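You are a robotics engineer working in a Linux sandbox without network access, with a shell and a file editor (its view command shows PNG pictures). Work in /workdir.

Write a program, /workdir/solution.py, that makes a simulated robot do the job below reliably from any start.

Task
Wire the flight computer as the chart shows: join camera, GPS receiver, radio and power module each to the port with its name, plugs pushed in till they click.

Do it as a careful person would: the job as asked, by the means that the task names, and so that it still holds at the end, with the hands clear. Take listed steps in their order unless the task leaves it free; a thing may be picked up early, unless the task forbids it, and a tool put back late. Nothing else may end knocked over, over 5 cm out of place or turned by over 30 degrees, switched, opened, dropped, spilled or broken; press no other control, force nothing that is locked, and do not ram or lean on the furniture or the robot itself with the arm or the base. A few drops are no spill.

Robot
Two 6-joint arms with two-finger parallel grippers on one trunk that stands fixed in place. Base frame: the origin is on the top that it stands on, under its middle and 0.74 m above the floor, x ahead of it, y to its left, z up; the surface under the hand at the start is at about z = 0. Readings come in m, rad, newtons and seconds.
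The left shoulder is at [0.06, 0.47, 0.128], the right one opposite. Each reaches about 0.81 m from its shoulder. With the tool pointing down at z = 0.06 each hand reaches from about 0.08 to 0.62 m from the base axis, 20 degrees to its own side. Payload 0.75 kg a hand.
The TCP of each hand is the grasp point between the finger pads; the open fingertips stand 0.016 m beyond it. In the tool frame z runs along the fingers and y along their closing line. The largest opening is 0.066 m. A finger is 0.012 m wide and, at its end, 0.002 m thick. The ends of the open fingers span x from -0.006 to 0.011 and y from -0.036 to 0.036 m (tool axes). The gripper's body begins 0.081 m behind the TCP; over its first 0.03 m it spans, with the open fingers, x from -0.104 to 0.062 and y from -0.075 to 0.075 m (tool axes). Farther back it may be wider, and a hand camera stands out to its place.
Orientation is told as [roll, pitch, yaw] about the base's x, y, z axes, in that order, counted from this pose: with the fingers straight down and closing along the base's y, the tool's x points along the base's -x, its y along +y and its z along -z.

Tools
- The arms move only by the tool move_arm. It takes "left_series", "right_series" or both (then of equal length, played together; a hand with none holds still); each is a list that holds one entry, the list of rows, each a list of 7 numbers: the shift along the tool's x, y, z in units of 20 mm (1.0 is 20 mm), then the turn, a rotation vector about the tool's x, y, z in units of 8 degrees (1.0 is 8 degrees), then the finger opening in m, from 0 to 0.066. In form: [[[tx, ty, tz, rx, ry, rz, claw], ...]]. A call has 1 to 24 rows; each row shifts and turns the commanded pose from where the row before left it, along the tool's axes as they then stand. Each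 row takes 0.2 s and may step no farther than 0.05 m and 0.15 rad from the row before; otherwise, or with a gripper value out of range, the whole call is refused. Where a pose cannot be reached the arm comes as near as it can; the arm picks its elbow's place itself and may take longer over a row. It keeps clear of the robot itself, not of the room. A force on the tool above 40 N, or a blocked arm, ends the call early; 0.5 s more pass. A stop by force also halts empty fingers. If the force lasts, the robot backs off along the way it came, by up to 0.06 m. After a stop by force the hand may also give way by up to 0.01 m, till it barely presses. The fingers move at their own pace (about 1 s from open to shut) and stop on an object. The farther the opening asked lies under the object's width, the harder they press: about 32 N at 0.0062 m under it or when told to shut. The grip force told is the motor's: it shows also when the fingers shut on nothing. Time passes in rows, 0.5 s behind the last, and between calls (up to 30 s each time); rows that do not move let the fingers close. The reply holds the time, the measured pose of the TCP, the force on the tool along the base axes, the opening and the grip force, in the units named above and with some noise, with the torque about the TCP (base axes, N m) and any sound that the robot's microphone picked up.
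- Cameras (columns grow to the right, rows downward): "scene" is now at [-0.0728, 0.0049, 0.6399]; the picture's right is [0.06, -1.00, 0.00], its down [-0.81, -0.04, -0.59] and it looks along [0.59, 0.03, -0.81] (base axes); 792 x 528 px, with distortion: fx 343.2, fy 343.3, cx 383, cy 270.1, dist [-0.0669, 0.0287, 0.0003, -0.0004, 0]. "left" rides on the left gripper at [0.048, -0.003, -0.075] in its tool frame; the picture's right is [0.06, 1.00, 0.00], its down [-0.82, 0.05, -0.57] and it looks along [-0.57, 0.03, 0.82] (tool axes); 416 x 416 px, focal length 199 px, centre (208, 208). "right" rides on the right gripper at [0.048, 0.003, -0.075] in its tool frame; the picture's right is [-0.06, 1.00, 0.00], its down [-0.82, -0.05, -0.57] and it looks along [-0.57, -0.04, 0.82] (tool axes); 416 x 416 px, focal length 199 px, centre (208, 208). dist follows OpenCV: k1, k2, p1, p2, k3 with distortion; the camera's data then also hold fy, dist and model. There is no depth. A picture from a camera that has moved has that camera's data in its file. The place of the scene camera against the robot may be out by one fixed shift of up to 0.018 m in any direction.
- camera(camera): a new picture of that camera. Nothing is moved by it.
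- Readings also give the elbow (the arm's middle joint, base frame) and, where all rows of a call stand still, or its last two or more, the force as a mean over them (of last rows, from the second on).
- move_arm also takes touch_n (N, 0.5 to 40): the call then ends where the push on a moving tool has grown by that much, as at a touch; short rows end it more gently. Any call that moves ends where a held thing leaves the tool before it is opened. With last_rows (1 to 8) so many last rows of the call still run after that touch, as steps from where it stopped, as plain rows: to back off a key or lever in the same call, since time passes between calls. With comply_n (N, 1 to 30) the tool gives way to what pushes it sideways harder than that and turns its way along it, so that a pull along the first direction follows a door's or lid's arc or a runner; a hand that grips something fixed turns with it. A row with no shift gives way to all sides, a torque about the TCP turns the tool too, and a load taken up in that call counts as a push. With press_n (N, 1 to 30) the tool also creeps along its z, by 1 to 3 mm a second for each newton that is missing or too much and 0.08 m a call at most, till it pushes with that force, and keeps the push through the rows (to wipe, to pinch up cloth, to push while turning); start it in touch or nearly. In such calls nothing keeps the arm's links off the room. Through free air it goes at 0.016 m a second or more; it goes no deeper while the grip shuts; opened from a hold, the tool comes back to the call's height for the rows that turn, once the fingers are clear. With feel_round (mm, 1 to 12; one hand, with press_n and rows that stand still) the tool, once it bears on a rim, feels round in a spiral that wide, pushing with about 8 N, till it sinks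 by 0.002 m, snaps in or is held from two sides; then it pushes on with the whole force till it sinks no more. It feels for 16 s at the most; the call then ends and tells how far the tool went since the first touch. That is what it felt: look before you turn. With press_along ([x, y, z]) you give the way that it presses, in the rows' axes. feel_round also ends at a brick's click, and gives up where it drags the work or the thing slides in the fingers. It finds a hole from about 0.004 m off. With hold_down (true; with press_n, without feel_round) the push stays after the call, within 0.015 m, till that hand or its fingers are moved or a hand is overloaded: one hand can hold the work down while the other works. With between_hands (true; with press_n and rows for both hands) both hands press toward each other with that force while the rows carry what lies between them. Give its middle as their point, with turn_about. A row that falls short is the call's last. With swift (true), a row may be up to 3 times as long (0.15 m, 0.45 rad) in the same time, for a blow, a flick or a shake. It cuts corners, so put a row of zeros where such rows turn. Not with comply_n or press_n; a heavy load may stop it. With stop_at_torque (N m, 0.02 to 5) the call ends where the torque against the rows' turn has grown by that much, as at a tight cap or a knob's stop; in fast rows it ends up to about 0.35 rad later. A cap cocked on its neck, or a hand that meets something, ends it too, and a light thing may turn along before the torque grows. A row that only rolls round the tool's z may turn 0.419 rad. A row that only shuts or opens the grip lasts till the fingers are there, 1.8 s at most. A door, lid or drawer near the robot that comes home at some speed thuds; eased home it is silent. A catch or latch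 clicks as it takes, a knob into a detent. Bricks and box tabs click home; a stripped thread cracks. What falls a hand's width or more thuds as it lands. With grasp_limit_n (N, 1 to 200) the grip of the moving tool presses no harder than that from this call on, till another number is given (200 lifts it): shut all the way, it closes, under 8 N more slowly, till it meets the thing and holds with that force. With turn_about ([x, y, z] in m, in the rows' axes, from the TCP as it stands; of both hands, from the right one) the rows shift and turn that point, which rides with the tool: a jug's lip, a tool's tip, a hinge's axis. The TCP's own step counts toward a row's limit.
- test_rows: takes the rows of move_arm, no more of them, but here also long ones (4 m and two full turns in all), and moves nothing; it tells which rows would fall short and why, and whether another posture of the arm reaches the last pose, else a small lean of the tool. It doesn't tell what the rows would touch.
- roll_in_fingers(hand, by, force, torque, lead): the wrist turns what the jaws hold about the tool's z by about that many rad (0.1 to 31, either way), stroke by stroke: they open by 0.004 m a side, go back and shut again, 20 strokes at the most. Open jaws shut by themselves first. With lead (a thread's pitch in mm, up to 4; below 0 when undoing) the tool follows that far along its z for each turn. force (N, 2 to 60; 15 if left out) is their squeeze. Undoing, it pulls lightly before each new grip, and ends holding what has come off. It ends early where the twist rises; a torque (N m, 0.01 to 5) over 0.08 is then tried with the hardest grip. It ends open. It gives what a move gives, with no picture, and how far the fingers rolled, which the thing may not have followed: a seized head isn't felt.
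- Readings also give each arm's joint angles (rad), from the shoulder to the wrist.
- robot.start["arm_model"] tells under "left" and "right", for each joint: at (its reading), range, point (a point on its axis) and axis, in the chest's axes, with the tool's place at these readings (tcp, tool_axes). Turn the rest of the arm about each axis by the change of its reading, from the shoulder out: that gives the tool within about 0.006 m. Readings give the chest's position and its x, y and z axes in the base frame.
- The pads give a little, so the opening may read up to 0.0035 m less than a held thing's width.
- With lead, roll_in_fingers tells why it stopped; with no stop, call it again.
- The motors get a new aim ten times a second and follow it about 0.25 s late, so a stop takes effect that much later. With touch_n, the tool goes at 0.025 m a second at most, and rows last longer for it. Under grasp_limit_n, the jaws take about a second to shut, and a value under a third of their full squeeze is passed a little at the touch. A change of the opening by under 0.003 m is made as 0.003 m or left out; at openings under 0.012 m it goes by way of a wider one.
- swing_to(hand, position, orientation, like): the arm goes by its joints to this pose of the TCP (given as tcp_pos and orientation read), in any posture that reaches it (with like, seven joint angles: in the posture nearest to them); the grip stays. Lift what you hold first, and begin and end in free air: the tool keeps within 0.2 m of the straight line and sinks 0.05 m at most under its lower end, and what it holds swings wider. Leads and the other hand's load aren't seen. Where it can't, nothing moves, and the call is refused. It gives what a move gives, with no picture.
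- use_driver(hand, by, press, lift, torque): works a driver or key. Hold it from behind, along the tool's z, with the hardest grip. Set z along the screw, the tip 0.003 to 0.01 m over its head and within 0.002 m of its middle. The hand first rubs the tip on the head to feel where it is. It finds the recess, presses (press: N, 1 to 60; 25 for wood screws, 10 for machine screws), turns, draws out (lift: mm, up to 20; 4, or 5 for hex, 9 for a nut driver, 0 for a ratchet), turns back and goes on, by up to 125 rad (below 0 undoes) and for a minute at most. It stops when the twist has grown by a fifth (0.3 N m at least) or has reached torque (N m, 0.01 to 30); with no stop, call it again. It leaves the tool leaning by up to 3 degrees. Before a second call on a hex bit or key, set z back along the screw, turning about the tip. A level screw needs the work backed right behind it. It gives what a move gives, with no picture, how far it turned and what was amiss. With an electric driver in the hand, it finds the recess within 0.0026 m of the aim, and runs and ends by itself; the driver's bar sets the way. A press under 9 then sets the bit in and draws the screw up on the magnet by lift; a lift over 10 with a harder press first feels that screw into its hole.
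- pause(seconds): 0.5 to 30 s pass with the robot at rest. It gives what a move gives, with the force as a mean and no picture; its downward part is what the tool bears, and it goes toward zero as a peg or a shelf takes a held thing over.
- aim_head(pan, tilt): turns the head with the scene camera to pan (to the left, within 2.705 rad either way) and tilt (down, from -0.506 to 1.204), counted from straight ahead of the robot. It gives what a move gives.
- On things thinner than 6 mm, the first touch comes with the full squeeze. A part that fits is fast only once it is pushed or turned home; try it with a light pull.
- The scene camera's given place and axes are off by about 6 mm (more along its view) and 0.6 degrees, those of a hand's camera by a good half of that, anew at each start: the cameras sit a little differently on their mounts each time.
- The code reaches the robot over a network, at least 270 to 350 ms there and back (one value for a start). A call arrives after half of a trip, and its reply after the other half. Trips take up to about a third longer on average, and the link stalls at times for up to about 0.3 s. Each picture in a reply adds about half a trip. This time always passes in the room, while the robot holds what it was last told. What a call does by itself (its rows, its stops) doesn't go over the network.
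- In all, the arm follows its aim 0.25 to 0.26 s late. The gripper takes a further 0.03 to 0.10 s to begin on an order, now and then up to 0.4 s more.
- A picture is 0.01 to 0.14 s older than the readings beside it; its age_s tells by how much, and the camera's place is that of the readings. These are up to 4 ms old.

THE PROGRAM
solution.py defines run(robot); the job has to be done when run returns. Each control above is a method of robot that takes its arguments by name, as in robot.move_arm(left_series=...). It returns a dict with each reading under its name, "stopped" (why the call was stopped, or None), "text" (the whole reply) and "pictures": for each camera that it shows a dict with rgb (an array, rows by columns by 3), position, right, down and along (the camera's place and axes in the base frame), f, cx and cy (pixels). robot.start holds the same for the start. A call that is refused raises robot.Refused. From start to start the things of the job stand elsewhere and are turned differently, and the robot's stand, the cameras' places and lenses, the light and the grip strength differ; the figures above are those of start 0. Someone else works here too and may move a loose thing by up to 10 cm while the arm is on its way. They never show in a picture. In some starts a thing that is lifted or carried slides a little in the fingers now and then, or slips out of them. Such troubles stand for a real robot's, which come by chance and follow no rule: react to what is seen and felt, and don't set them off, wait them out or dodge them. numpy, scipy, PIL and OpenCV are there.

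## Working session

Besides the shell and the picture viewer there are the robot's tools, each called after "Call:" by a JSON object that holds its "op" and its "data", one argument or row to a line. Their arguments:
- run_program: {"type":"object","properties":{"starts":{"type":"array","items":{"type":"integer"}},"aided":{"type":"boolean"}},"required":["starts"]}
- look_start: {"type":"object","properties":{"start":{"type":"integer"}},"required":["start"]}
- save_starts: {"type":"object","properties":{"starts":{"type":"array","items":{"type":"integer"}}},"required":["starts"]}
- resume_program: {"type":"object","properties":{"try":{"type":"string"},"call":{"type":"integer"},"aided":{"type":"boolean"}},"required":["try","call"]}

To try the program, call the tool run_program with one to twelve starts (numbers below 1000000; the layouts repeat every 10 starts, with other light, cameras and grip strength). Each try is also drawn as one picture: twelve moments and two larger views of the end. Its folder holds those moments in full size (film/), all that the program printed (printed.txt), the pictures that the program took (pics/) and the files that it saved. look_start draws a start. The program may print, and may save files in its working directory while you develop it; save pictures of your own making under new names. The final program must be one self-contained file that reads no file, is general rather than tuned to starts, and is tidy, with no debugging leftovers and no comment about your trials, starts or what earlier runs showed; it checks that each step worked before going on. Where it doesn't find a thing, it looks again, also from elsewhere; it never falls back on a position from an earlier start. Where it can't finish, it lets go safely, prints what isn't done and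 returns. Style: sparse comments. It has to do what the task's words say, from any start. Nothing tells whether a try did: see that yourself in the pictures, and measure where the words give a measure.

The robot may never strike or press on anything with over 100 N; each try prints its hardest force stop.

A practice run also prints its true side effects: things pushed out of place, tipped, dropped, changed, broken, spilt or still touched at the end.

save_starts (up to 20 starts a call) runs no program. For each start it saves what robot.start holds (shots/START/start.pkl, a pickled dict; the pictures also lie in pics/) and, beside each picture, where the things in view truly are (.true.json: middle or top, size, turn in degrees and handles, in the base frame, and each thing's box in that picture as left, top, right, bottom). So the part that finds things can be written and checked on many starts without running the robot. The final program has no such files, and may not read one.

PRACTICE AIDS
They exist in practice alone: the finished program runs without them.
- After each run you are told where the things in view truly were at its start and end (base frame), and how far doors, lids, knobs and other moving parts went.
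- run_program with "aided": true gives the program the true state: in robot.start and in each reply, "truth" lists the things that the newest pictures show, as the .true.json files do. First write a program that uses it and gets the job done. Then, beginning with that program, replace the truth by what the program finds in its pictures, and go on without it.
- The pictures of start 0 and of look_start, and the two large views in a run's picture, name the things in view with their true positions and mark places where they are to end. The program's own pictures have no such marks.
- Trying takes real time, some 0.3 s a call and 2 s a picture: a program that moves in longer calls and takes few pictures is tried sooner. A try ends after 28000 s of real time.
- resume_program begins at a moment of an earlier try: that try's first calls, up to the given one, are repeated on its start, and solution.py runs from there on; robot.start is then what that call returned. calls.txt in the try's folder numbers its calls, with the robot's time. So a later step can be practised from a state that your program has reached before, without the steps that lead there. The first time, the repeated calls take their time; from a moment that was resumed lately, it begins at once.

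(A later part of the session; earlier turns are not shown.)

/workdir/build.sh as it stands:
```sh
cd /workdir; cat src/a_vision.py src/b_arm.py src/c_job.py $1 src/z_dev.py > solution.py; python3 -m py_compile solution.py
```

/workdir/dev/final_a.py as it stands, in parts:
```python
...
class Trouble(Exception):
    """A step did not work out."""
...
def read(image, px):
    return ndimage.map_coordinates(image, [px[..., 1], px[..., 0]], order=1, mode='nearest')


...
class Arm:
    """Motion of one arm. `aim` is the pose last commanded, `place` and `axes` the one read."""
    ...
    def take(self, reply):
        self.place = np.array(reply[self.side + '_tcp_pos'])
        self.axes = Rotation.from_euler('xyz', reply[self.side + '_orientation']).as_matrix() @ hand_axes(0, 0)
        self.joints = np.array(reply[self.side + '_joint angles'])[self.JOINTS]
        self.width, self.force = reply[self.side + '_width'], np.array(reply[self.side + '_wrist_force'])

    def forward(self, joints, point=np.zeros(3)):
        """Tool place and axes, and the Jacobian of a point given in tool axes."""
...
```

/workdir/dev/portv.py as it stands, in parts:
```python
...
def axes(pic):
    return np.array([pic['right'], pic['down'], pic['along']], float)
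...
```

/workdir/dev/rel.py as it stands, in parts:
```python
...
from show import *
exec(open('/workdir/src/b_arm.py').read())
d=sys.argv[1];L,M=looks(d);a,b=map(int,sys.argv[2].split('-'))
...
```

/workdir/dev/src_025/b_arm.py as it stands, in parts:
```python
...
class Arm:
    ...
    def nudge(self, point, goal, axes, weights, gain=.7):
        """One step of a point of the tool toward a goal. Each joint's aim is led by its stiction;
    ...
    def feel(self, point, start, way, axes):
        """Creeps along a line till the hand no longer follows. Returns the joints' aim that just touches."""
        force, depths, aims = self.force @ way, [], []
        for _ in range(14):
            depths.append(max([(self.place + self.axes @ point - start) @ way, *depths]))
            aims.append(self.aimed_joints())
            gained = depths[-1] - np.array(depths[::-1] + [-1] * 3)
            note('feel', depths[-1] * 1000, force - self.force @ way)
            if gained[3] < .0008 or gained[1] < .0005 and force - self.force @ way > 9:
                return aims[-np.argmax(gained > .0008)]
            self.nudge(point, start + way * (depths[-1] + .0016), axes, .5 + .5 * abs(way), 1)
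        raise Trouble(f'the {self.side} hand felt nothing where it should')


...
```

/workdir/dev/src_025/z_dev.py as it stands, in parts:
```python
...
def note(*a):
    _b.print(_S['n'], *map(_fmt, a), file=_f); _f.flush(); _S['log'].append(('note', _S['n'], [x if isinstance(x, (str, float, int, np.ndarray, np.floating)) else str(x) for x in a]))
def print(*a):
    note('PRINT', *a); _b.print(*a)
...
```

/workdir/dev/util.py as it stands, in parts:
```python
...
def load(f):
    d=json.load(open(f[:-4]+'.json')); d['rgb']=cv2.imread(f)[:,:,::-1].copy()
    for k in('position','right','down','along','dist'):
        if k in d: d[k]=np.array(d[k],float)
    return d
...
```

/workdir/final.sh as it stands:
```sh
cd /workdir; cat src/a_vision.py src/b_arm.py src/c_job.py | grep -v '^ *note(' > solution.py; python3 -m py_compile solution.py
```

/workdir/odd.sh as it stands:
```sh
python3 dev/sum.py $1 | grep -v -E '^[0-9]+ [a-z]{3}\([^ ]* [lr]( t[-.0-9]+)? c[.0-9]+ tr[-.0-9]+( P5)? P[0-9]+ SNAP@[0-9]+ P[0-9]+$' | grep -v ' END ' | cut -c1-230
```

```bash
cd /workdir && sh final.sh && md5sum solution.py
```

```text
fc4ebf6051492ba2c3411421dfd7b2ef  solution.py
```

```bash
cd /workdir && cat > dev/feelf.py <<'E'
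import pickle,glob,sys,numpy as np
np.set_printoptions(precision=1,suppress=True,linewidth=200)
out=[]
for r in sys.argv[1].split(','):
  for d in sorted(glob.glob(f'/workdir/runs/{r}_start*')):
    L=pickle.load(open(d+'/log.pkl','rb'))
    M={e[1]:e for e in L if e[0]=='move_arm'}
    seq=[]
    for e in L:
        if e[0]=='note' and e[2][0]=='feel': seq.append((e[1],e[2][1],e[2][2]))
        elif e[0]=='note' and seq and e[2][0] not in('TEXT',):
            n=seq[-1][0];m=M.get(n)
            if m:
                s='left' if 'left_series' in m[2] else 'right'
                p=np.array(m[3][s+'_tcp_pos']);rr=np.hypot(p[0]-.06,abs(p[1])-.47 if (p[1]>0)==(s=='left') else abs(p[1])+.47)
                F=max(np.linalg.norm(M[k][3][s+'_wrist_force']) for k,_,_ in seq if k in M)
                out.append((F,rr,e[2][0],d.split('/')[-1],seq))
            seq=[]
for kind in('touch','held'):
    o=[x for x in out if x[2]==kind];F=np.array([x[0] for x in o]);print(kind,len(F),np.percentile(F,[10,50,90,99,100]))
    for lo,hi in((0,.28),(.28,.36),(.36,.45),(.45,1)):
        f=[x[0] for x in o if lo<=x[1]<hi]
        if f:print('  r',lo,hi,len(f),np.percentile(f,[50,90,100]))
for x in sorted(out,key=lambda x:-x[0])[:12]:
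    print('%.0f r%.2f'%x[:2],x[2],x[3],x[4][-1][0],' '.join('%.1f/%.0f'%s[1:] for s in x[4]))
E
python3 dev/feelf.py 023,024,025,032
```

```text
touch 382 [ 8.9 12.  17.5 29.1 39.1]
  r 0 0.28 51 [15.3 25.2 39.1]
  r 0.28 0.36 99 [13.1 18.4 25. ]
  r 0.36 0.45 139 [11.5 15.7 22.4]
  r 0.45 1 93 [11.5 13.8 17.5]
held 350 [ 4.4  6.4  8.5 11.4 13.1]
  r 0 0.28 13 [ 8.1 10.5 10.9]
  r 0.28 0.36 53 [ 6.6  8.9 13.1]
  r 0.36 0.45 138 [5.8 7.3 9.2]
  r 0.45 1 146 [ 6.7  8.9 13.1]
39 r0.25 touch 025_start47 32 -1.1/0 -0.2/3 1.0/2 3.7/13 3.8/31
38 r0.26 touch 025_start46 131 -0.5/0 1.2/-0 2.3/-0 6.0/5 6.2/28
33 r0.25 touch 032_start1074 110 -0.6/0 1.3/1 3.9/4 4.0/8 4.0/28
32 r0.25 touch 032_start1039 448 -1.8/0 -1.2/0 -0.5/2 1.7/2 5.2/6 5.2/24
28 r0.25 touch 023_start27 148 -1.7/0 1.9/3 1.2/1 3.9/2 4.0/24
25 r0.25 touch 032_start1064 93 -2.3/0 -1.4/-2 2.1/-2 3.4/18 3.4/0 3.4/7 3.4/8
25 r0.30 touch 032_start1001 246 -2.7/0 -0.0/-2 0.2/3 0.2/7 0.3/19
23 r0.27 touch 032_start1044 92 0.7/0 1.7/-1 2.4/-0 4.4/-1 4.9/18 4.9/17
23 r0.21 touch 024_start33 356 -1.6/0 -1.2/2 1.2/0 4.4/-1 5.0/6 5.1/5 5.2/9 5.2/21
22 r0.42 touch 025_start48 584 -2.8/0 -2.3/-1 0.4/-1 0.4/-1 1.4/-1 3.6/5 3.6/7 3.6/9 3.7/15
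22 r0.25 touch 024_start37 308 0.7/0 0.8/-3 1.8/-0 3.8/7 3.8/18
22 r0.35 touch 032_start1074 234 -2.7/0 0.2/-1 0.2/0 1.4/0 3.6/-1 3.7/6 3.9/15
```

```bash
cd /workdir && cat > /tmp/t.py <<'E'
import pickle,numpy as np,sys,importlib.util
np.set_printoptions(precision=1,suppress=True,linewidth=200)
sp=importlib.util.spec_from_file_location('s','/workdir/dev/final_a.py');S=importlib.util.module_from_spec(sp);sp.loader.exec_module(S)
class R: start=pickle.load(open('/workdir/shots/1027/start.pkl','rb'))
for d,n in(('025_start47',32),('025_start46',131),('032_start1074',110),('032_start1039',448),('032_start1027',359),('023_start27',148)):
    L=pickle.load(open(f'/workdir/runs/{d}/log.pkl','rb'));print(d)
    for e in L:
        if e[0]=='move_arm' and n-6<=e[1]<=n+1:
            s='left' if 'left_series' in e[2] else 'right';a=S.Arm(R,s);a.take(e[3])
            rows=np.array(e[2][s+'_series'][0]).sum(0)
            dp=np.r_[a.axes@rows[:3]*.02,a.axes@rows[3:6]*np.radians(8)]
            print(' ',e[1],'dq',np.linalg.solve(a.forward(a.joints)[2],dp)*1000,'dp',dp[:3]*1000,'q',a.joints*1000,'p',a.place*1000,'F',a.force)
E
python3 /tmp/t.py
```

```text
025_start47
  26 dq [-18.7  62.2  22.4 -55.7 -83.4  45.7] dp [  2.3  -2.6 -16.1] q [ 735. -229. 2649. -367.  424.  775.] p [ 265.4 -323.9   20.8] F [ 0.5 -0.3  3. ]
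  27 dq [-5.9 -7.8 -9.3 -3.   7.4  3.6] dp [3.9 0.5 4.1] q [ 737. -225. 2649. -389.  431.  796.] p [ 266.1 -326.1   20.3] F [-0.7 -0.3 -1.1]
  28 dq [-0.2 -0.1 -1.8  8.1 -5.3 -0.5] dp [0.5 1.7 0.6] q [ 733. -225. 2649. -387.  421.  803.] p [ 267.8 -324.5   20.6] F [-0.3  2.2 -2.1]
  29 dq [-0.2  0.1 13.6  0.5 -6.5 -7.2] dp [-3.6 -2.7 -3.2] q [ 731. -225. 2655. -380.  412.  789.] p [ 266.5 -324.9   19.7] F [1.3 2.3 0.6]
  30 dq [ -2.9   0.1   7.7  -8.1 -13.    6.6] dp [-0.3 -0.8 -1.2] q [ 730. -225. 2660. -386.  408.  792.] p [ 265.5 -326.1   18.5] F [ 3.1  2.5 -0.3]
  31 dq [  7.8  28.6 -17.9  -2.5  10.4   7.8] dp [ 1.3  2.6 -3. ] q [ 733. -213. 2656. -386.  414.  796.] p [ 264.4 -326.7   15.8] F [-8.5 -5.3 10.8]
  32 dq [ -6.9  15.4  -6.   -7.  -15.2   8.1] dp [ 3.4  1.5 -1.5] q [ 735. -209. 2655. -384.  419.  794.] p [ 264.3 -326.4   15.7] F [-21.6 -14.7  29.1]
  33 dq [  6.8 -15.5   6.    7.1  15.3  -8.3] dp [-3.4 -1.5  1.5] q [ 735. -209. 2655. -384.  419.  794.] p [ 264.4 -326.6   15.7] F [-10.3  -8.   18.1]
025_start46
  126 dq [ 38.5  59.5  34.8 -94.2 -74.8 137.8] dp [ -7.9  -1.9 -19. ] q [1011. -208. 2604. -431.  476.  941.] p [230.2 271.1  26.6] F [0.3 0.1 2.3]
  127 dq [  5.7  -5.6  -7.4   9.7   5.5 -15.5] dp [-0.3 -3.1  2.9] q [1018. -206. 2604. -436.  475.  946.] p [229.  269.8  26.2] F [1.2 0.8 0.6]
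  128 dq [ -7.    0.1  13.2   9.5 -14.  -20.5] dp [-1.8  2.9 -3.1] q [1018. -206. 2611. -424.  464.  920.] p [227.1 270.1  24.5] F [ 0.7 -2.4  0.3]
  129 dq [ -7.8   0.1   7.7   3.5 -18.   -3.7] dp [ 0.2  0.5 -1.3] q [1007. -206. 2618. -412.  450.  902.] p [226.9 270.9  23.4] F [ 0.8 -3.6  0.4]
  130 dq [  8.4  28.8 -18.9  -8.4  15.   11.7] dp [ 1.  -2.3 -3. ] q [1011. -190. 2615. -421.  461.  923.] p [226.5 273.1  19.7] F [-4.6  5.9  5.9]
  131 dq [  1.7  15.1  -5.8  -9.6 -17.1   5.4] dp [ 1.4 -4.1 -1.5] q [1014. -188. 2613. -424.  464.  929.] p [226.5 272.6  19.5] F [-17.4  17.6  29. ]
  132 dq [ -1.5 -15.2   5.8   9.7  17.3  -5.4] dp [-1.5  4.   1.5] q [1014. -187. 2613. -428.  466.  932.] p [226.5 272.8  19.5] F [-3.9  5.9  9.6]
032_start1074
  105 dq [ -8.7  60.9  24.1 -65.8 -74.9  71.9] dp [  1.1  -1.5 -17.3] q [ 942. -175. 2594. -564.  600. 1503.] p [ 251.3 -309.    22.2] F [-0.6  0.4  2.5]
  106 dq [ 6.5 -2.9 -9.2 13.6 15.1 -6.8] dp [-0.6  1.9  2.2] q [ 946. -175. 2595. -560.  604. 1501.] p [ 250.  -309.5   21.8] F [-0.7 -1.3 -0.2]
  107 dq [-9.2 -0.1 11.6 10.1 -9.2 -6.5] dp [-2.1 -3.6 -3. ] q [ 932. -175. 2597. -534.  600. 1475.] p [ 249.3 -311.8   19.9] F [0.9 2.6 0.4]
  108 dq [ 14.3  25.5 -12.8 -12.4   8.3  14.6] dp [ 0.2  2.8 -2.7] q [ 946. -161. 2597. -552.  602. 1497.] p [ 247.7 -311.1   17.3] F [-2.2 -1.7  3.3]
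  109 dq [-13.8 -12.1  14.4  -5.3 -27.7   3.9] dp [ 1. -1. -0.] q [ 942. -162. 2601. -550.  593. 1497.] p [ 247.7 -310.9   17.2] F [-5.1  0.7  8. ]
  110 dq [ -0.2  26.  -13.1  -7.3   0.2  10.5] dp [ 2.3  1.9 -2.9] q [ 946. -162. 2601. -559.  593. 1513.] p [ 247.9 -310.6   17.2] F [-15.5 -10.   27.9]
  111 dq [ 13.7 -13.7  -1.3  12.8  27.3 -14.8] dp [-3.3 -0.9  2.9] q [ 948. -161. 2597. -557.  602. 1504.] p [ 247.7 -311.2   17.2] F [-1.6 -4.4  6.1]
032_start1039
  442 dq [  5.8  -8.5  10.6   0.  -11.7 -11.3] dp [-2.5  0.8 -0.2] q [ 864. -202. 2599. -487.  531. 1148.] p [ 259.9 -308.8   26.2] F [ 2.9  3.1 -0.6]
  443 dq [-11.4  -0.1   1.2   4.4  -3.4  -7.4] dp [ 1.3 -1.9 -0.3] q [ 855. -202. 2601. -487.  527. 1138.] p [ 261.3 -310.3   26. ] F [ 2.9  3.6 -0.2]
  444 dq [ -4.1   0.    6.6   5.  -13.5  -3.1] dp [-0.8 -0.1 -1.4] q [ 852. -202. 2602. -473.  518. 1131.] p [ 260.3 -309.3   25.4] F [2.4 3.6 0.3]
  445 dq [ -5.    0.    8.1 -12.1 -13.3  -1.7] dp [ 0.4 -1.4 -1.3] q [ 845. -204. 2608. -473.  508. 1124.] p [ 261.3 -310.1   24.7] F [-0.4  2.4  1.8]
  446 dq [ 0.7  0.   6.9 -5.8 -8.1  6.8] dp [-1.  -0.6 -1.3] q [ 841. -204. 2620. -478.  494. 1119.] p [ 259.9 -312.    22.5] F [1.3 2.9 1.3]
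  447 dq [ 13.1  32.2 -21.9  -6.   17.8  16.3] dp [ 1.1  3.2 -3. ] q [ 848. -183. 2611. -489.  506. 1136.] p [ 259.1 -312.8   19. ] F [-5.1 -5.3  6.2]
  448 dq [  0.6  14.4  -5.9  -8.2 -15.3  15.7] dp [ 2.1  3.4 -1.5] q [ 852. -180. 2608. -490.  510. 1154.] p [ 259.4 -311.7   19. ] F [-16.7 -13.5  24.3]
  449 dq [ -0.7 -14.5   5.8   8.3  15.4 -16. ] dp [-2.  -3.4  1.6] q [ 855. -178. 2608. -497.  511. 1150.] p [ 259.6 -311.7   18.9] F [-4.9 -3.8  8.6]
032_start1027
  353 dq [-13.6  52.9  13.3 -44.5 -64.9  37.7] dp [  2.7  -1.  -12.7] q [ 735. -227. 2644. -372.  428.  771.] p [ 267.5 -323.2   22.1] F [0.7 0.  3.1]
  354 dq [-1.9 -9.6  1.4  4.2  5.2  4.2] dp [-0.2 -0.8  1.7] q [ 730. -227. 2648. -370.  431.  775.] p [ 266.6 -325.7   21. ] F [2.5 2.2 0.1]
  355 dq [ 6.4 -0.3 -7.9 -0.2 -5.5  0.7] dp [2.  4.5 2.4] q [ 731. -227. 2649. -374.  424.  780.] p [ 266.7 -324.8   21. ] F [-1.5 -1.8 -0.4]
  356 dq [ -9.    0.2  15.6  -6.8 -17.8  -0.7] dp [-1.5 -3.4 -3.1] q [ 731. -227. 2655. -382.  407.  782.] p [ 267.1 -323.6   20.4] F [1.3 1.9 1.3]
  357 dq [-4.4  0.   6.   1.6 -5.8  1. ] dp [-0.8 -1.5 -1.3] q [ 730. -227. 2662. -389.  400.  794.] p [ 266.5 -324.8   19.3] F [ 2.8  1.6 -0.5]
  358 dq [  7.5  27.6 -18.7   7.6  18.4  -1.2] dp [ 0.3  1.8 -3.1] q [ 733. -213. 2658. -387.  415.  798.] p [ 264.5 -327.1   15.8] F [-4.5 -5.   7.2]
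  359 dq [ -6.1  16.1  -5.9 -11.2 -19.6   4. ] dp [ 3.9  2.1 -1.4] q [ 731. -211. 2653. -377.  419.  764.] p [ 264.7 -326.7   15.8] F [ 1.3 -0.5  3.7]
  360 dq [  -0.8 -169.5 -164.7   78.3  326.  -107.7] dp [ 0.7  0.4 74.2] q [ 730. -428. 2536. -220.  752.  583.] p [ 262.4 -328.9   83.3] F [ 0.8 -0.2 -3.2]
023_start27
  143 dq [-14.4  53.   21.9 -51.4 -73.3  44.4] dp [  1.3  -2.5 -14.3] q [ 730. -230. 2651. -365.  414.  759.] p [ 267.1 -322.8   21.8] F [1.6 0.8 3.7]
  144 dq [ -1.6  -7.1 -10.4   4.9  15.7   6.4] dp [2.2 0.6 3.6] q [ 730. -230. 2651. -368.  417.  778.] p [ 266.7 -324.3   21.5] F [ 1.5  0.7 -1.5]
  145 dq [ 7.5 25.  -8.2 -8.9 10.5  4.2] dp [-0.9 -0.2 -4.5] q [ 733. -213. 2646. -384.  429.  784.] p [ 266.5 -326.1   17.9] F [-2.2 -2.9  1.2]
  146 dq [ -9.4 -11.5  18.3  -2.4 -35.8  11.1] dp [ 0.  -0.1  0.1] q [ 731. -211. 2648. -380.  401.  791.] p [ 268.3 -322.7   18.6] F [ 2.8  2.5 -0.5]
  147 dq [-0.1 -0.   5.9 -6.3  0.7  5.9] dp [-1.5 -2.  -1.4] q [ 726. -213. 2660. -384.  391.  791.] p [ 266.2 -325.    15.9] F [3.4 3.1 0.1]
  148 dq [  7.6  27.2 -17.1  -4.5  12.6   8.3] dp [ 1.1  1.9 -3. ] q [ 737. -206. 2651. -396.  414.  813.] p [ 265.8 -325.4   15.8] F [-14.9  -9.9  22. ]
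  149 dq [ -7.9 -27.1  17.3   5.1 -13.   -9.1] dp [-1.2 -2.   2.9] q [ 731. -206. 2653. -393.  405.  803.] p [ 266.6 -325.1   16. ] F [ 2.7  3.3 -3.1]
```

```bash
cd /workdir && cp -r src dev/src_033 && python3 - <<'E'
p='/workdir/src/b_arm.py';s=open(p).read()
old=s[s.index("            gained = depths[-1]"):s.index("        raise Trouble(f'the {self.side} hand felt nothing")]
new='''            gained, push = depths[-1] - np.array(depths[::-1] + [-1] * 3), force - self.force @ way
            note('feel', depths[-1] * 1000, push)
            if gained[3] < .0008 or gained[1] < .0005 and push > 9:
                return aims[-np.argmax(gained > .0008)]
            self.nudge(point, start + way * (depths[-1] + .0016), axes, .5 + .5 * abs(way), .5 if push > 4.5 else 1)
'''
open(p,'w').write(s.replace(old,new))
E
sh build.sh
```

```text
(no output)
```

Call:
{"op": "run_program", "data": {
  "starts": [60,61,62,63,64,65,66,67,68,69,1059,1055]
}}

```text
start 60: the program ran to its end; ended at 626 s after 489 calls; force stops 0; side effects: none; picture: runs/035_start60/film.png
truly, at the start (base frame, m): black lead middle [0.191, 0.035, 0.003]; black plug middle [0.315, 0.079, 0.006], turned -101.0 degrees; black plug middle [0.291, -0.049, 0.006], turned -101.0 degrees; white lead middle [0.156, 0.193, 0.003]; white plug middle [0.286, 0.189, 0.006], turned -121.0 degrees; white plug middle [0.218, 0.078, 0.006], turned -121.0 degrees; white lead middle [0.148, -0.039, 0.004]; white plug middle [0.267, 0.017, 0.006], turned -95.0 degrees; white plug middle [0.255, -0.113, 0.006], turned -95.0 degrees; red lead middle [0.132, -0.22, 0.003]; red plug middle [0.249, -0.161, 0.006], turned -93.0 degrees; red plug middle [0.243, -0.29, 0.006], turned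 -93.0 degrees; wiring chart middle [0.587, -0.077, 0.133], turned -88.0 degrees; parts bin middle [0.47, -0.46, 0.03], turned -90.0 degrees; parts bin middle [0.47, 0.36, 0.03], turned -90.0 degrees
truly, at the end (base frame, m): black lead middle [0.246, 0.103, 0.018]; black plug middle [0.343, 0.23, 0.031], turned -90.0 degrees; black plug middle [0.343, -0.027, 0.03], turned -93.0 degrees; white lead middle [0.231, 0.069, 0.015]; white plug middle [0.343, 0.12, 0.029], turned -90.0 degrees; white plug middle [0.343, 0.016, 0.03], turned -89.0 degrees; white lead middle [0.23, -0.167, 0.013]; white plug middle [0.343, -0.116, 0.029], turned -90.0 degrees; white plug middle [0.343, -0.22, 0.03], turned -90.0 degrees; red lead middle [0.247, -0.2, 0.014]; red plug middle [0.344, -0.072, 0.029], turned -90.0 degrees; red plug middle [0.343, -0.33, 0.029], turned -91.0 degrees; parts bin middle [0.47, 0.36, 0.03], turned -90.0 degrees; parts bin middle [0.47, -0.46, 0.03], turned -90.0 degrees; parts bin middle [0.47, 0.51, 0.03], turned -90.0 degrees; parts bin middle [0.47, -0.61, 0.03], turned -90.0 degrees

start 61: the program ran to its end; ended at 802 s after 590 calls; force stops 0; side effects: none; picture: runs/035_start61/film.png
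truly, at the start (base frame, m): black lead middle [0.127, 0.145, 0.003]; black plug middle [0.234, 0.22, 0.006], turned -85.0 degrees; black plug middle [0.245, 0.09, 0.006], turned -82.0 degrees; white lead middle [0.041, 0.134, 0.004]; white plug middle [0.097, 0.251, 0.006], turned -53.0 degrees; white plug middle [0.168, 0.15, 0.006], turned -55.0 degrees; white lead middle [0.127, -0.032, 0.003]; white plug middle [0.24, 0.034, 0.006], turned -90.0 degrees; white plug middle [0.241, -0.096, 0.006], turned -90.0 degrees; red lead middle [0.05, -0.172, 0.003]; red plug middle [0.129, -0.067, 0.006], turned -67.0 degrees; red plug middle [0.179, -0.187, 0.006], turned -67.0 degrees; wiring chart middle [0.546, 0.014, 0.133], turned -89.0 degrees; parts bin middle [0.42, 0.46, 0.03], turned -90.0 degrees; parts bin middle [0.42, -0.36, 0.03], turned -90.0 degrees
truly, at the end (base frame, m): black lead middle [0.196, 0.2, 0.015]; black plug middle [0.292, 0.329, 0.03], turned -87.0 degrees; black plug middle [0.293, 0.072, 0.03], turned -90.0 degrees; white lead middle [0.18, 0.168, 0.015]; white plug middle [0.294, 0.22, 0.03], turned -90.0 degrees; white plug middle [0.293, 0.116, 0.029], turned -90.0 degrees; white lead middle [0.181, -0.063, 0.013]; white plug middle [0.293, -0.016, 0.03], turned -90.0 degrees; white plug middle [0.293, -0.12, 0.03], turned -91.0 degrees; red lead middle [0.196, -0.101, 0.018]; red plug middle [0.293, 0.028, 0.029], turned -90.0 degrees; red plug middle [0.294, -0.23, 0.03], turned -90.0 degrees; parts bin middle [0.42, 0.46, 0.03], turned -90.0 degrees; parts bin middle [0.42, -0.36, 0.03], turned -90.0 degrees; parts bin middle [0.42, -0.51, 0.03], turned -90.0 degrees; parts bin middle [0.42, 0.61, 0.03], turned -90.0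 degrees
the black plug has slid too far in the fingers

start 62: the program ran to its end; ended at 700 s after 504 calls; force stops 0; side effects: none; picture: runs/035_start62/film.png
truly, at the start (base frame, m): black lead middle [0.177, 0.145, 0.003]; black plug middle [0.303, 0.181, 0.006], turned -104.0 degrees; black plug middle [0.271, 0.055, 0.006], turned -104.0 degrees; white lead middle [0.149, 0.281, 0.003]; white plug middle [0.237, 0.378, 0.006], turned -72.0 degrees; white plug middle [0.277, 0.254, 0.006], turned -72.0 degrees; white lead middle [0.176, -0.146, 0.003]; white plug middle [0.233, -0.028, 0.006], turned -57.0 degrees; white plug middle [0.306, -0.136, 0.006], turned -56.0 degrees; red lead middle [0.116, -0.148, 0.005]; red plug middle [0.222, -0.074, 0.006], turned -84.0 degrees; red plug middle [0.236, -0.201, 0.006], turned -86.0 degrees; wiring chart middle [0.594, -0.054, 0.133], turned -94.0 degrees; parts bin middle [0.47, -0.36, 0.03], turned -90.0 degrees; parts bin middle [0.47, 0.46, 0.03], turned -90.0 degrees
truly, at the end (base frame, m): black lead middle [0.247, 0.201, 0.015]; black plug middle [0.343, 0.329, 0.031], turned -88.0 degrees; black plug middle [0.343, 0.072, 0.03], turned -91.0 degrees; white lead middle [0.231, 0.167, 0.015]; white plug middle [0.343, 0.22, 0.03], turned -91.0 degrees; white plug middle [0.343, 0.116, 0.03], turned -90.0 degrees; white lead middle [0.231, -0.065, 0.013]; white plug middle [0.343, -0.016, 0.029], turned -90.0 degrees; white plug middle [0.343, -0.12, 0.03], turned -90.0 degrees; red lead middle [0.246, -0.099, 0.019]; red plug middle [0.343, 0.028, 0.03], turned -91.0 degrees; red plug middle [0.343, -0.23, 0.03], turned -91.0 degrees; parts bin middle [0.47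, 0.46, 0.03], turned -90.0 degrees; parts bin middle [0.47, -0.36, 0.03], turned -90.0 degrees; parts bin middle [0.47, -0.51, 0.03], turned -90.0 degrees; parts bin middle [0.47, 0.61, 0.03], turned -90.0 degrees

start 63: the program ran to its end; ended at 741 s after 561 calls; force stops 0; side effects: none; picture: runs/035_start63/film.png
truly, at the start (base frame, m): black lead middle [0.171, 0.188, 0.003]; black plug middle [0.286, 0.252, 0.006], turned -90.0 degrees; black plug middle [0.283, 0.123, 0.006], turned -91.0 degrees; white lead middle [0.137, 0.222, 0.004]; white plug middle [0.214, 0.327, 0.006], turned -65.0 degrees; white plug middle [0.267, 0.209, 0.006], turned -68.0 degrees; white lead middle [0.207, 0.032, 0.003]; white plug middle [0.336, 0.052, 0.006], turned -111.0 degrees; white plug middle [0.29, -0.069, 0.006], turned -111.0 degrees; red lead middle [0.19, -0.205, 0.003]; red plug middle [0.293, -0.123, 0.006], turned -81.0 degrees; red plug middle [0.312, -0.252, 0.006], turned -81.0 degrees; parts bin middle [0.52, 0.51, 0.03], turned -90.0 degrees; wiring chart middle [0.652, 0.121, 0.133], turned -93.0 degrees; parts bin middle [0.52, -0.31, 0.03], turned -90.0 degrees
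truly, at the end (base frame, m): black lead middle [0.297, 0.253, 0.014]; black plug middle [0.393, 0.38, 0.03], turned -89.0 degrees; black plug middle [0.393, 0.123, 0.03], turned -93.0 degrees; white lead middle [0.28, 0.216, 0.014]; white plug middle [0.393, 0.27, 0.029], turned -90.0 degrees; white plug middle [0.393, 0.166, 0.029], turned -90.0 degrees; white lead middle [0.281, -0.018, 0.013]; white plug middle [0.393, 0.034, 0.029], turned -91.0 degrees; white plug middle [0.393, -0.07, 0.03], turned -90.0 degrees; red lead middle [0.297, -0.05, 0.018]; red plug middle [0.393, 0.078, 0.029], turned -90.0 degrees; red plug middle [0.394, -0.18, 0.03], turned -90.0 degrees; parts bin middle [0.52, -0.46, 0.03], turned -90.0 degrees; parts bin middle [0.52, 0.51, 0.03], turned -90.0 degrees; parts bin middle [0.52, -0.31, 0.03], turned -90.0 degrees; parts bin middle [0.52, 0.66, 0.03], turned -90.0 degrees

start 64: the program ran to its end; ended at 788 s after 583 calls; force stops 0; side effects: none; picture: runs/035_start64/film.png
truly, at the start (base frame, m): black lead middle [0.131, 0.017, 0.004]; black plug middle [0.203, 0.127, 0.006], turned -65.0 degrees; black plug middle [0.263, 0.006, 0.006], turned -63.0 degrees; white lead middle [0.084, 0.128, 0.003]; white plug middle [0.203, 0.18, 0.006], turned -95.0 degrees; white plug middle [0.192, 0.05, 0.006], turned -95.0 degrees; white lead middle [0.072, -0.151, 0.004]; white plug middle [0.188, -0.112, 0.006], turned -102.0 degrees; white plug middle [0.181, -0.218, 0.006], turned -97.0 degrees; red lead middle [0.136, -0.225, 0.003]; red plug middle [0.253, -0.166, 0.006], turned -93.0 degrees; red plug middle [0.246, -0.296, 0.006], turned -93.0 degrees; wiring chart middle [0.538,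 -0.115, 0.133], turned -91.0 degrees; parts bin middle [0.42, -0.46, 0.03], turned -90.0 degrees; parts bin middle [0.42, 0.36, 0.03], turned -90.0 degrees; parts bin middle [0.42, -0.61, 0.03], turned -90.0 degrees
truly, at the end (base frame, m): black lead middle [0.197, 0.101, 0.015]; black plug middle [0.293, 0.23, 0.03], turned -90.0 degrees; black plug middle [0.293, -0.028, 0.03], turned -92.0 degrees; white lead middle [0.181, 0.065, 0.014]; white plug middle [0.293, 0.12, 0.029], turned -90.0 degrees; white plug middle [0.293, 0.016, 0.03], turned -90.0 degrees; white lead middle [0.181, -0.169, 0.013]; white plug middle [0.293, -0.116, 0.029], turned -90.0 degrees; white plug middle [0.293, -0.22, 0.03], turned -89.0 degrees; red lead middle [0.197, -0.201, 0.014]; red plug middle [0.293, -0.073, 0.029], turned -89.0 degrees; red plug middle [0.293, -0.33, 0.03], turned -89.0 degrees; parts bin middle [0.42, -0.46, 0.03], turned -90.0 degrees; parts bin middle [0.42, 0.36, 0.03], turned -90.0 degrees; parts bin middle [0.42, 0.51, 0.03], turned -90.0 degrees; parts bin middle [0.42, -0.61, 0.03], turned -90.0 degrees

start 65: the program ran to its end; ended at 930 s after 675 calls; force stops 0; side effects: none; picture: runs/035_start65/film.png
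truly, at the start (base frame, m): black lead middle [0.238, 0.011, 0.003]; black plug middle [0.356, 0.066, 0.006], turned -95.0 degrees; black plug middle [0.345, -0.064, 0.006], turned -95.0 degrees; white lead middle [0.113, 0.088, 0.003]; white plug middle [0.22, 0.162, 0.006], turned -85.0 degrees; white plug middle [0.231, 0.033, 0.006], turned -86.0 degrees; white lead middle [0.194, -0.171, 0.003]; white plug middle [0.309, -0.11, 0.006], turned -92.0 degrees; white plug middle [0.305, -0.241, 0.006], turned -92.0 degrees; red lead middle [0.231, -0.305, 0.004]; red plug middle [0.304, -0.193, 0.006], turned -63.0 degrees; red plug middle [0.364, -0.326, 0.006], turned -70.0 degrees; wiring chart middle [0.64, -0.075, 0.133], turned -90.0 degrees; parts bin middle [0.52, -0.51, 0.03], turned -90.0 degrees; parts bin middle [0.52, 0.31, 0.03], turned -90.0 degrees; parts bin middle [0.52, -0.66, 0.03], turned -90.0 degrees
truly, at the end (base frame, m): black lead middle [0.297, 0.051, 0.017]; black plug middle [0.393, 0.179, 0.031], turned -89.0 degrees; black plug middle [0.393, -0.077, 0.03], turned -91.0 degrees; white lead middle [0.281, 0.014, 0.014]; white plug middle [0.393, 0.07, 0.03], turned -91.0 degrees; white plug middle [0.393, -0.034, 0.03], turned -90.0 degrees; white lead middle [0.281, -0.214, 0.013]; white plug middle [0.393, -0.166, 0.03], turned -90.0 degrees; white plug middle [0.393, -0.27, 0.03], turned -90.0 degrees; red lead middle [0.296, -0.251, 0.018]; red plug middle [0.393, -0.123, 0.029], turned -89.0 degrees; red plug middle [0.394, -0.38, 0.03], turned -90.0 degrees; parts bin middle [0.52, 0.46, 0.03], turned -90.0 degrees; parts bin middle [0.52, -0.51, 0.03], turned -90.0 degrees; parts bin middle [0.52, 0.31, 0.03], turned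 -90.0 degrees; parts bin middle [0.52, -0.66, 0.03], turned -90.0 degrees

start 66: the program ran to its end; ended at 676 s after 507 calls; force stops 0; side effects: none; picture: runs/035_start66/film.png
truly, at the start (base frame, m): black lead middle [0.188, 0.235, 0.003]; black plug middle [0.314, 0.27, 0.006], turned -104.0 degrees; black plug middle [0.282, 0.144, 0.006], turned -104.0 degrees; white lead middle [0.095, 0.246, 0.003]; white plug middle [0.223, 0.272, 0.006], turned -108.0 degrees; white plug middle [0.181, 0.149, 0.006], turned -109.0 degrees; white lead middle [0.141, -0.011, 0.003]; white plug middle [0.27, 0.012, 0.006], turned -110.0 degrees; white plug middle [0.226, -0.11, 0.006], turned -110.0 degrees; red lead middle [0.162, -0.167, 0.003]; red plug middle [0.293, -0.159, 0.006], turned -116.0 degrees; red plug middle [0.235, -0.276, 0.006], turned -117.0 degrees; wiring chart middle [0.609, 0.06, 0.133], turned -88.0 degrees; parts bin middle [0.47, 0.46, 0.03], turned -90.0 degrees; parts bin middle [0.47, -0.36, 0.03], turned -90.0 degrees
truly, at the end (base frame, m): black lead middle [0.246, 0.2, 0.015]; black plug middle [0.343, 0.329, 0.03], turned -87.0 degrees; black plug middle [0.343, 0.073, 0.031], turned -92.0 degrees; white lead middle [0.231, 0.169, 0.016]; white plug middle [0.343, 0.22, 0.03], turned -90.0 degrees; white plug middle [0.343, 0.116, 0.031], turned -90.0 degrees; white lead middle [0.231, -0.067, 0.013]; white plug middle [0.343, -0.016, 0.03], turned -90.0 degrees; white plug middle [0.343, -0.12, 0.03], turned -90.0 degrees; red lead middle [0.246, -0.1, 0.019]; red plug middle [0.343, 0.028, 0.029], turned -89.0 degrees; red plug middle [0.343, -0.23, 0.031], turned -91.0 degrees; parts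 bin middle [0.47, -0.36, 0.03], turned -90.0 degrees; parts bin middle [0.47, 0.46, 0.03], turned -90.0 degrees; parts bin middle [0.47, -0.51, 0.03], turned -90.0 degrees; parts bin middle [0.47, 0.61, 0.03], turned -90.0 degrees

start 67: the program ran to its end; ended at 788 s after 575 calls; force stops 0; side effects: none; picture: runs/035_start67/film.png
truly, at the start (base frame, m): black lead middle [0.145, 0.026, 0.004]; black plug middle [0.222, 0.128, 0.006], turned -71.0 degrees; black plug middle [0.282, -0.001, 0.006], turned -76.0 degrees; white lead middle [0.121, 0.154, 0.003]; white plug middle [0.245, 0.193, 0.006], turned -103.0 degrees; white plug middle [0.217, 0.062, 0.006], turned -101.0 degrees; white lead middle [0.191, -0.22, 0.003]; white plug middle [0.295, -0.141, 0.006], turned -83.0 degrees; white plug middle [0.311, -0.27, 0.006], turned -82.0 degrees; red lead middle [0.14, -0.289, 0.004]; red plug middle [0.231, -0.196, 0.006], turned -72.0 degrees; red plug middle [0.266, -0.313, 0.006], turned -73.0 degrees; parts bin middle [0.47, -0.46, 0.03], turned -90.0 degrees; wiring chart middle [0.596, 0.02, 0.133], turned -87.0 degrees; parts bin middle [0.47, -0.61, 0.03], turned -90.0 degrees; parts bin middle [0.47, 0.36, 0.03], turned -90.0 degrees
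truly, at the end (base frame, m): black lead middle [0.248, 0.101, 0.015]; black plug middle [0.343, 0.23, 0.03], turned -90.0 degrees; black plug middle [0.343, -0.028, 0.03], turned -90.0 degrees; white lead middle [0.231, 0.064, 0.012]; white plug middle [0.343, 0.12, 0.029], turned -91.0 degrees; white plug middle [0.343, 0.016, 0.03], turned -90.0 degrees; white lead middle [0.231, -0.175, 0.013]; white plug middle [0.343, -0.116, 0.03], turned -90.0 degrees; white plug middle [0.343, -0.22, 0.03], turned -89.0 degrees; red lead middle [0.246, -0.201, 0.019]; red plug middle [0.343, -0.073, 0.03], turned -88.0 degrees; red plug middle [0.343, -0.33, 0.03], turned -90.0 degrees; parts bin middle [0.47, -0.46, 0.03], turned -90.0 degrees; parts bin middle [0.47, 0.36, 0.03], turned -90.0 degrees; parts bin middle [0.47, 0.51, 0.03], turned -90.0 degrees; parts bin middle [0.47, -0.61, 0.03], turned -90.0 degrees

start 68: the program ran to its end; ended at 695 s after 525 calls; force stops 0; side effects: none; picture: runs/035_start68/film.png
truly, at the start (base frame, m): black lead middle [0.224, 0.124, 0.003]; black plug middle [0.342, 0.179, 0.006], turned -95.0 degrees; black plug middle [0.331, 0.05, 0.006], turned -95.0 degrees; white lead middle [0.217, 0.176, 0.003]; white plug middle [0.338, 0.225, 0.006], turned -98.0 degrees; white plug middle [0.321, 0.096, 0.006], turned -98.0 degrees; white lead middle [0.225, -0.067, 0.003]; white plug middle [0.355, -0.062, 0.006], turned -118.0 degrees; white plug middle [0.294, -0.177, 0.006], turned -118.0 degrees; red lead middle [0.224, -0.249, 0.003]; red plug middle [0.354, -0.263, 0.006], turned -126.0 degrees; red plug middle [0.279, -0.368, 0.006], turned -126.0 degrees; wiring chart middle [0.639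, -0.002, 0.133], turned -86.0 degrees
truly, at the end (base frame, m): black lead middle [0.297, 0.15, 0.016]; black plug middle [0.393, 0.279, 0.03], turned -89.0 degrees; black plug middle [0.393, 0.022, 0.029], turned -90.0 degrees; white lead middle [0.281, 0.126, 0.014]; white plug middle [0.393, 0.17, 0.03], turned -91.0 degrees; white plug middle [0.393, 0.066, 0.03], turned -90.0 degrees; white lead middle [0.281, -0.121, 0.013]; white plug middle [0.393, -0.066, 0.029], turned -90.0 degrees; white plug middle [0.393, -0.17, 0.03], turned -90.0 degrees; red lead middle [0.297, -0.151, 0.019]; red plug middle [0.394, -0.022, 0.03], turned -90.0 degrees; red plug middle [0.394, -0.28, 0.03], turned -89.0 degrees; parts bin middle [0.52, 0.41, 0.03], turned -90.0 degrees; parts bin middle [0.52, -0.41, 0.03], turned -90.0 degrees; parts bin middle [0.52, 0.56, 0.03], turned -90.0 degrees; parts bin middle [0.52, -0.56, 0.03], turned -90.0 degrees

start 69: the program ran to its end; ended at 712 s after 526 calls; force stops 0; side effects: none; picture: runs/035_start69/film.png
truly, at the start (base frame, m): black lead middle [0.183, 0.161, 0.003]; black plug middle [0.295, 0.228, 0.006], turned -89.0 degrees; black plug middle [0.297, 0.098, 0.006], turned -89.0 degrees; white lead middle [0.088, 0.245, 0.003]; white plug middle [0.215, 0.276, 0.006], turned -106.0 degrees; white plug middle [0.178, 0.151, 0.006], turned -105.0 degrees; white lead middle [0.169, -0.08, 0.003]; white plug middle [0.281, -0.012, 0.006], turned -89.0 degrees; white plug middle [0.284, -0.142, 0.006], turned -89.0 degrees; red lead middle [0.139, -0.256, 0.003]; red plug middle [0.247, -0.181, 0.006], turned -85.0 degrees; red plug middle [0.258, -0.311, 0.006], turned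 -85.0 degrees; wiring chart middle [0.587, 0.048, 0.133], turned -94.0 degrees; parts bin middle [0.47, -0.36, 0.03], turned -90.0 degrees; parts bin middle [0.47, 0.46, 0.03], turned -90.0 degrees
truly, at the end (base frame, m): black lead middle [0.247, 0.201, 0.018]; black plug middle [0.343, 0.33, 0.031], turned -89.0 degrees; black plug middle [0.343, 0.072, 0.03], turned -90.0 degrees; white lead middle [0.231, 0.165, 0.015]; white plug middle [0.343, 0.22, 0.031], turned -90.0 degrees; white plug middle [0.343, 0.116, 0.03], turned -90.0 degrees; white lead middle [0.231, -0.068, 0.013]; white plug middle [0.343, -0.016, 0.03], turned -90.0 degrees; white plug middle [0.343, -0.12, 0.03], turned -90.0 degrees; red lead middle [0.246, -0.1, 0.018]; red plug middle [0.343, 0.028, 0.029], turned -91.0 degrees; red plug middle [0.344, -0.23, 0.03], turned -91.0 degrees; parts bin middle [0.47, 0.46, 0.03], turned -90.0 degrees; parts bin middle [0.47, -0.36, 0.03], turned -90.0 degrees; parts bin middle [0.47, -0.51, 0.03], turned -90.0 degrees; parts bin middle [0.47, 0.61, 0.03], turned -90.0 degrees

start 1059: the program ran to its end; ended at 713 s after 526 calls; force stops 0; side effects: none; picture: runs/035_start1059/film.png
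truly, at the start (base frame, m): black lead middle [0.183, 0.161, 0.003]; black plug middle [0.295, 0.228, 0.006], turned -89.0 degrees; black plug middle [0.297, 0.098, 0.006], turned -89.0 degrees; white lead middle [0.088, 0.245, 0.003]; white plug middle [0.215, 0.276, 0.006], turned -106.0 degrees; white plug middle [0.178, 0.151, 0.006], turned -105.0 degrees; white lead middle [0.169, -0.08, 0.003]; white plug middle [0.281, -0.012, 0.006], turned -89.0 degrees; white plug middle [0.284, -0.142, 0.006], turned -89.0 degrees; red lead middle [0.139, -0.256, 0.003]; red plug middle [0.247, -0.181, 0.006], turned -85.0 degrees; red plug middle [0.258, -0.311, 0.006], turned -85.0 degrees; wiring chart middle [0.587, 0.048, 0.133], turned -94.0 degrees; parts bin middle [0.47, 0.46, 0.03], turned -90.0 degrees; parts bin middle [0.47, -0.36, 0.03], turned -90.0 degrees
truly, at the end (base frame, m): black lead middle [0.245, 0.198, 0.02]; black plug middle [0.342, 0.328, 0.03], turned -86.0 degrees; black plug middle [0.343, 0.072, 0.031], turned -90.0 degrees; white lead middle [0.231, 0.166, 0.014]; white plug middle [0.343, 0.22, 0.03], turned -90.0 degrees; white plug middle [0.343, 0.116, 0.03], turned -89.0 degrees; white lead middle [0.231, -0.07, 0.014]; white plug middle [0.343, -0.016, 0.03], turned -90.0 degrees; white plug middle [0.343, -0.12, 0.03], turned -90.0 degrees; red lead middle [0.246, -0.1, 0.019]; red plug middle [0.343, 0.028, 0.029], turned -90.0 degrees; red plug middle [0.343, -0.23, 0.03], turned -90.0 degrees; parts bin middle [0.47, -0.36, 0.03], turned -90.0 degrees; parts bin middle [0.47, 0.46, 0.03], turned -90.0 degrees; parts bin middle [0.47, -0.51, 0.03], turned -90.0 degrees; parts bin middle [0.47, 0.61, 0.03], turned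 -90.0 degrees
the black plug has slid too far in the fingers

start 1055: the program ran to its end; ended at 1215 s after 851 calls; force stops 0; side effects: none; picture: runs/035_start1055/film.png
truly, at the start (base frame, m): black lead middle [0.238, 0.011, 0.003]; black plug middle [0.356, 0.066, 0.006], turned -95.0 degrees; black plug middle [0.345, -0.064, 0.006], turned -95.0 degrees; white lead middle [0.113, 0.088, 0.003]; white plug middle [0.22, 0.162, 0.006], turned -85.0 degrees; white plug middle [0.231, 0.033, 0.006], turned -86.0 degrees; white lead middle [0.194, -0.171, 0.003]; white plug middle [0.309, -0.11, 0.006], turned -92.0 degrees; white plug middle [0.305, -0.241, 0.006], turned -92.0 degrees; red lead middle [0.231, -0.305, 0.004]; red plug middle [0.304, -0.193, 0.006], turned -63.0 degrees; red plug middle [0.364, -0.326, 0.006], turned -70.0 degrees; parts bin middle [0.52, 0.46, 0.03], turned -90.0 degrees; parts bin middle [0.52, 0.31, 0.03], turned -90.0 degrees; parts bin middle [0.52, -0.51, 0.03], turned -90.0 degrees
truly, at the end (base frame, m): black lead middle [0.294, 0.048, 0.018]; black plug middle [0.392, 0.177, 0.03], turned -83.0 degrees; black plug middle [0.393, -0.077, 0.03], turned -92.0 degrees; white lead middle [0.281, 0.012, 0.015]; white plug middle [0.393, 0.07, 0.031], turned -90.0 degrees; white plug middle [0.393, -0.034, 0.03], turned -90.0 degrees; white lead middle [0.281, -0.215, 0.014]; white plug middle [0.393, -0.166, 0.03], turned -90.0 degrees; white plug middle [0.393, -0.271, 0.03], turned -89.0 degrees; red lead middle [0.296, -0.25, 0.018]; red plug middle [0.394, -0.122, 0.03], turned -89.0 degrees; red plug middle [0.392, -0.38, 0.029], turned -91.0 degrees; parts bin middle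 [0.52, 0.46, 0.03], turned -90.0 degrees; parts bin middle [0.52, -0.51, 0.03], turned -90.0 degrees; parts bin middle [0.52, 0.31, 0.03], turned -90.0 degrees; parts bin middle [0.52, -0.66, 0.03], turned -90.0 degrees
the right arm was stopped: stopped in row 3 (right hand): the held thing left the tool; the commanded pose is now the measured one
the white plug has slid too far in the fingers
the right arm was stopped: stopped in row 1 (right hand): the held thing left the tool; the commanded pose is now the measured one
the white plug did not click into the GPS port of the computer
the black plug did not click into the CAMERA port of the camera
```

```bash
cd /workdir && R=$(ls runs | tail -1 | cut -c1-3) && echo $R && sh odd.sh $R && python3 dev/feelf.py $R
```

```text
035
== 035_start1055
18 red(298,-194,24)>comp.POW r RELAY c1.78 LAY[195.0 -70.0 7.0]
55 whi(303,-112,-6)>comp.RAD r c1.45 STOP@70( the held thing left the too) !70 the right arm was stopped: stopped in row 3 (right hand): th
75 bla(340,-62,-6)>comp.CAM r RELAY c1.46 LAY[165.0 -40.0 7.0]
110 whi(224,37,-6)>comp.GPS r c0.92 !132 the white plug has slid too far in the fingers LAY[345.0 -10.0 7.0] STOP@136( the held thing left the too) !136 the right arm was stopped: stopped in row 1 (right hand): th
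140 whi(348,-4,12)>comp.GPS l c0.82 tr2.0 P17 STOP@209( the arm was blocked; the co) P20 !209 the white plug did not click into the GPS port of the comput LAY[345.0 110.0 7.0]
489 bla(344,67,-24)>came.CAM l c0.17 tr0.6 P26 !546 the black plug did not click into the CAMERA port of the cam LAY[330.0 20.0 7.0]
== 035_start1059
83 bla(303,98,0)>comp.CAM l c1.46 !104 the black plug has slid too far in the fingers LAY[285.0 170.0 7.0]
== 035_start60
== 035_start61
18 red(128,-62,24)>comp.POW r t-0.25 RELAY c1.09 LAY[195.0 -55.0 7.0]
54 whi(242,40,0)>comp.RAD r c0.49 tr2.7 P11 P14 SNAP@119 P17
241 bla(236,229,6)>came.CAM l c0.17 !262 the black plug has slid too far in the fingers LAY[255.0 305.0 7.0]
== 035_start62
== 035_start63
460 red(291,-120,-6)>comp.POW r RELAY c0.61 LAY[285.0 -10.0 7.0]
== 035_start64
202 red(255,-300,-24)>powe.POW r c0.84 tr2.8 P5 P11 tr3.1 P11 SNAP@314 P14
435 whi(207,180,12)>GPS.GPS l RELAY c0.77 LAY[225.0 80.0 7.0]
== 035_start65
18 red(297,-196,24)>comp.POW r RELAY c1.79 LAY[180.0 -70.0 7.0]
112 bla(340,-62,0)>comp.CAM r RELAY c1.28 LAY[345.0 20.0 7.0]
296 red(274,-278,-18)>powe.POW r c0.26 tr2.0 P5 P11 tr1.9 P8 SNAP@401 P11
== 035_start66
== 035_start67
80 red(256,-323,18)>powe.POW r c1.04 tr2.6 P5 P5 tr3.0 P14 SNAP@175 P17
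415 whi(242,190,18)>GPS.GPS l RELAY c0.76 LAY[195.0 230.0 7.0]
== 035_start68
== 035_start69
135 whi(222,278,30)>GPS.GPS l RELAY c0.88 LAY[300.0 275.0 7.0]
467 red(250,-182,-6)>comp.POW r c0.23 tr2.3 P17 SNAP@521 STOP@521( the arm was blocked; the co) P20
touch 111 [ 8.1 11.2 15.3 19.4 27.9]
  r 0 0.28 15 [15.2 18.6 27.9]
  r 0.28 0.36 27 [12.3 14.3 17. ]
  r 0.36 0.45 40 [10.1 13.7 15.3]
  r 0.45 1 29 [10.3 12.9 16.3]
held 101 [ 4.7  6.7  8.6 12.2 12.6]
  r 0 0.28 3 [7.4 8.5 8.8]
  r 0.28 0.36 15 [6.8 8.6 9.2]
  r 0.36 0.45 41 [5.8 7.6 9. ]
  r 0.45 1 42 [ 7.2  8.9 12.6]
28 r0.26 touch 035_start66 92 -0.4/0 1.3/-1 1.8/-1 5.1/3 5.2/20
20 r0.27 touch 035_start64 154 -0.1/0 1.8/-0 3.6/0 4.1/1 4.6/9 4.7/17
19 r0.28 loose 035_start67 446 -6.7/0 -6.6/-2 -4.6/-3 -3.5/-2 -1.9/-2 -0.6/5 -0.6/4 -0.4/8 -0.2/15
17 r0.25 touch 035_start67 93 -0.8/0 0.2/-1 1.1/-2 3.0/8 3.0/6 3.0/12
17 r0.30 touch 035_start62 32 -3.0/0 -2.0/-3 0.6/-3 1.7/-4 2.0/-2 4.0/-4 5.1/10 5.2/9 5.2/9
17 r0.25 touch 035_start61 544 -2.0/0 -1.4/11 -1.4/14
16 r0.52 touch 035_start60 89 -0.2/0 1.0/-1 2.1/-2 4.4/-1 5.0/-1 5.7/6 5.7/6 5.7/9
16 r0.26 touch 035_start69 426 -1.1/0 0.3/1 3.6/-0 3.6/-1 4.3/1 4.9/14 4.9/12
16 r0.50 touch 035_start63 32 -1.1/0 0.9/-2 1.4/-2 4.0/-2 5.2/7 5.2/8 5.2/10
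16 r0.30 touch 035_start61 253 -0.0/0 1.3/4 1.3/13
16 r0.25 touch 035_start1059 246 -0.3/0 1.4/-1 3.5/-1 3.9/-1 5.2/5 5.3/11
16 r0.25 touch 035_start64 218 -1.0/0 -0.6/2 1.2/3 3.8/9 3.9/9 3.9/15
```

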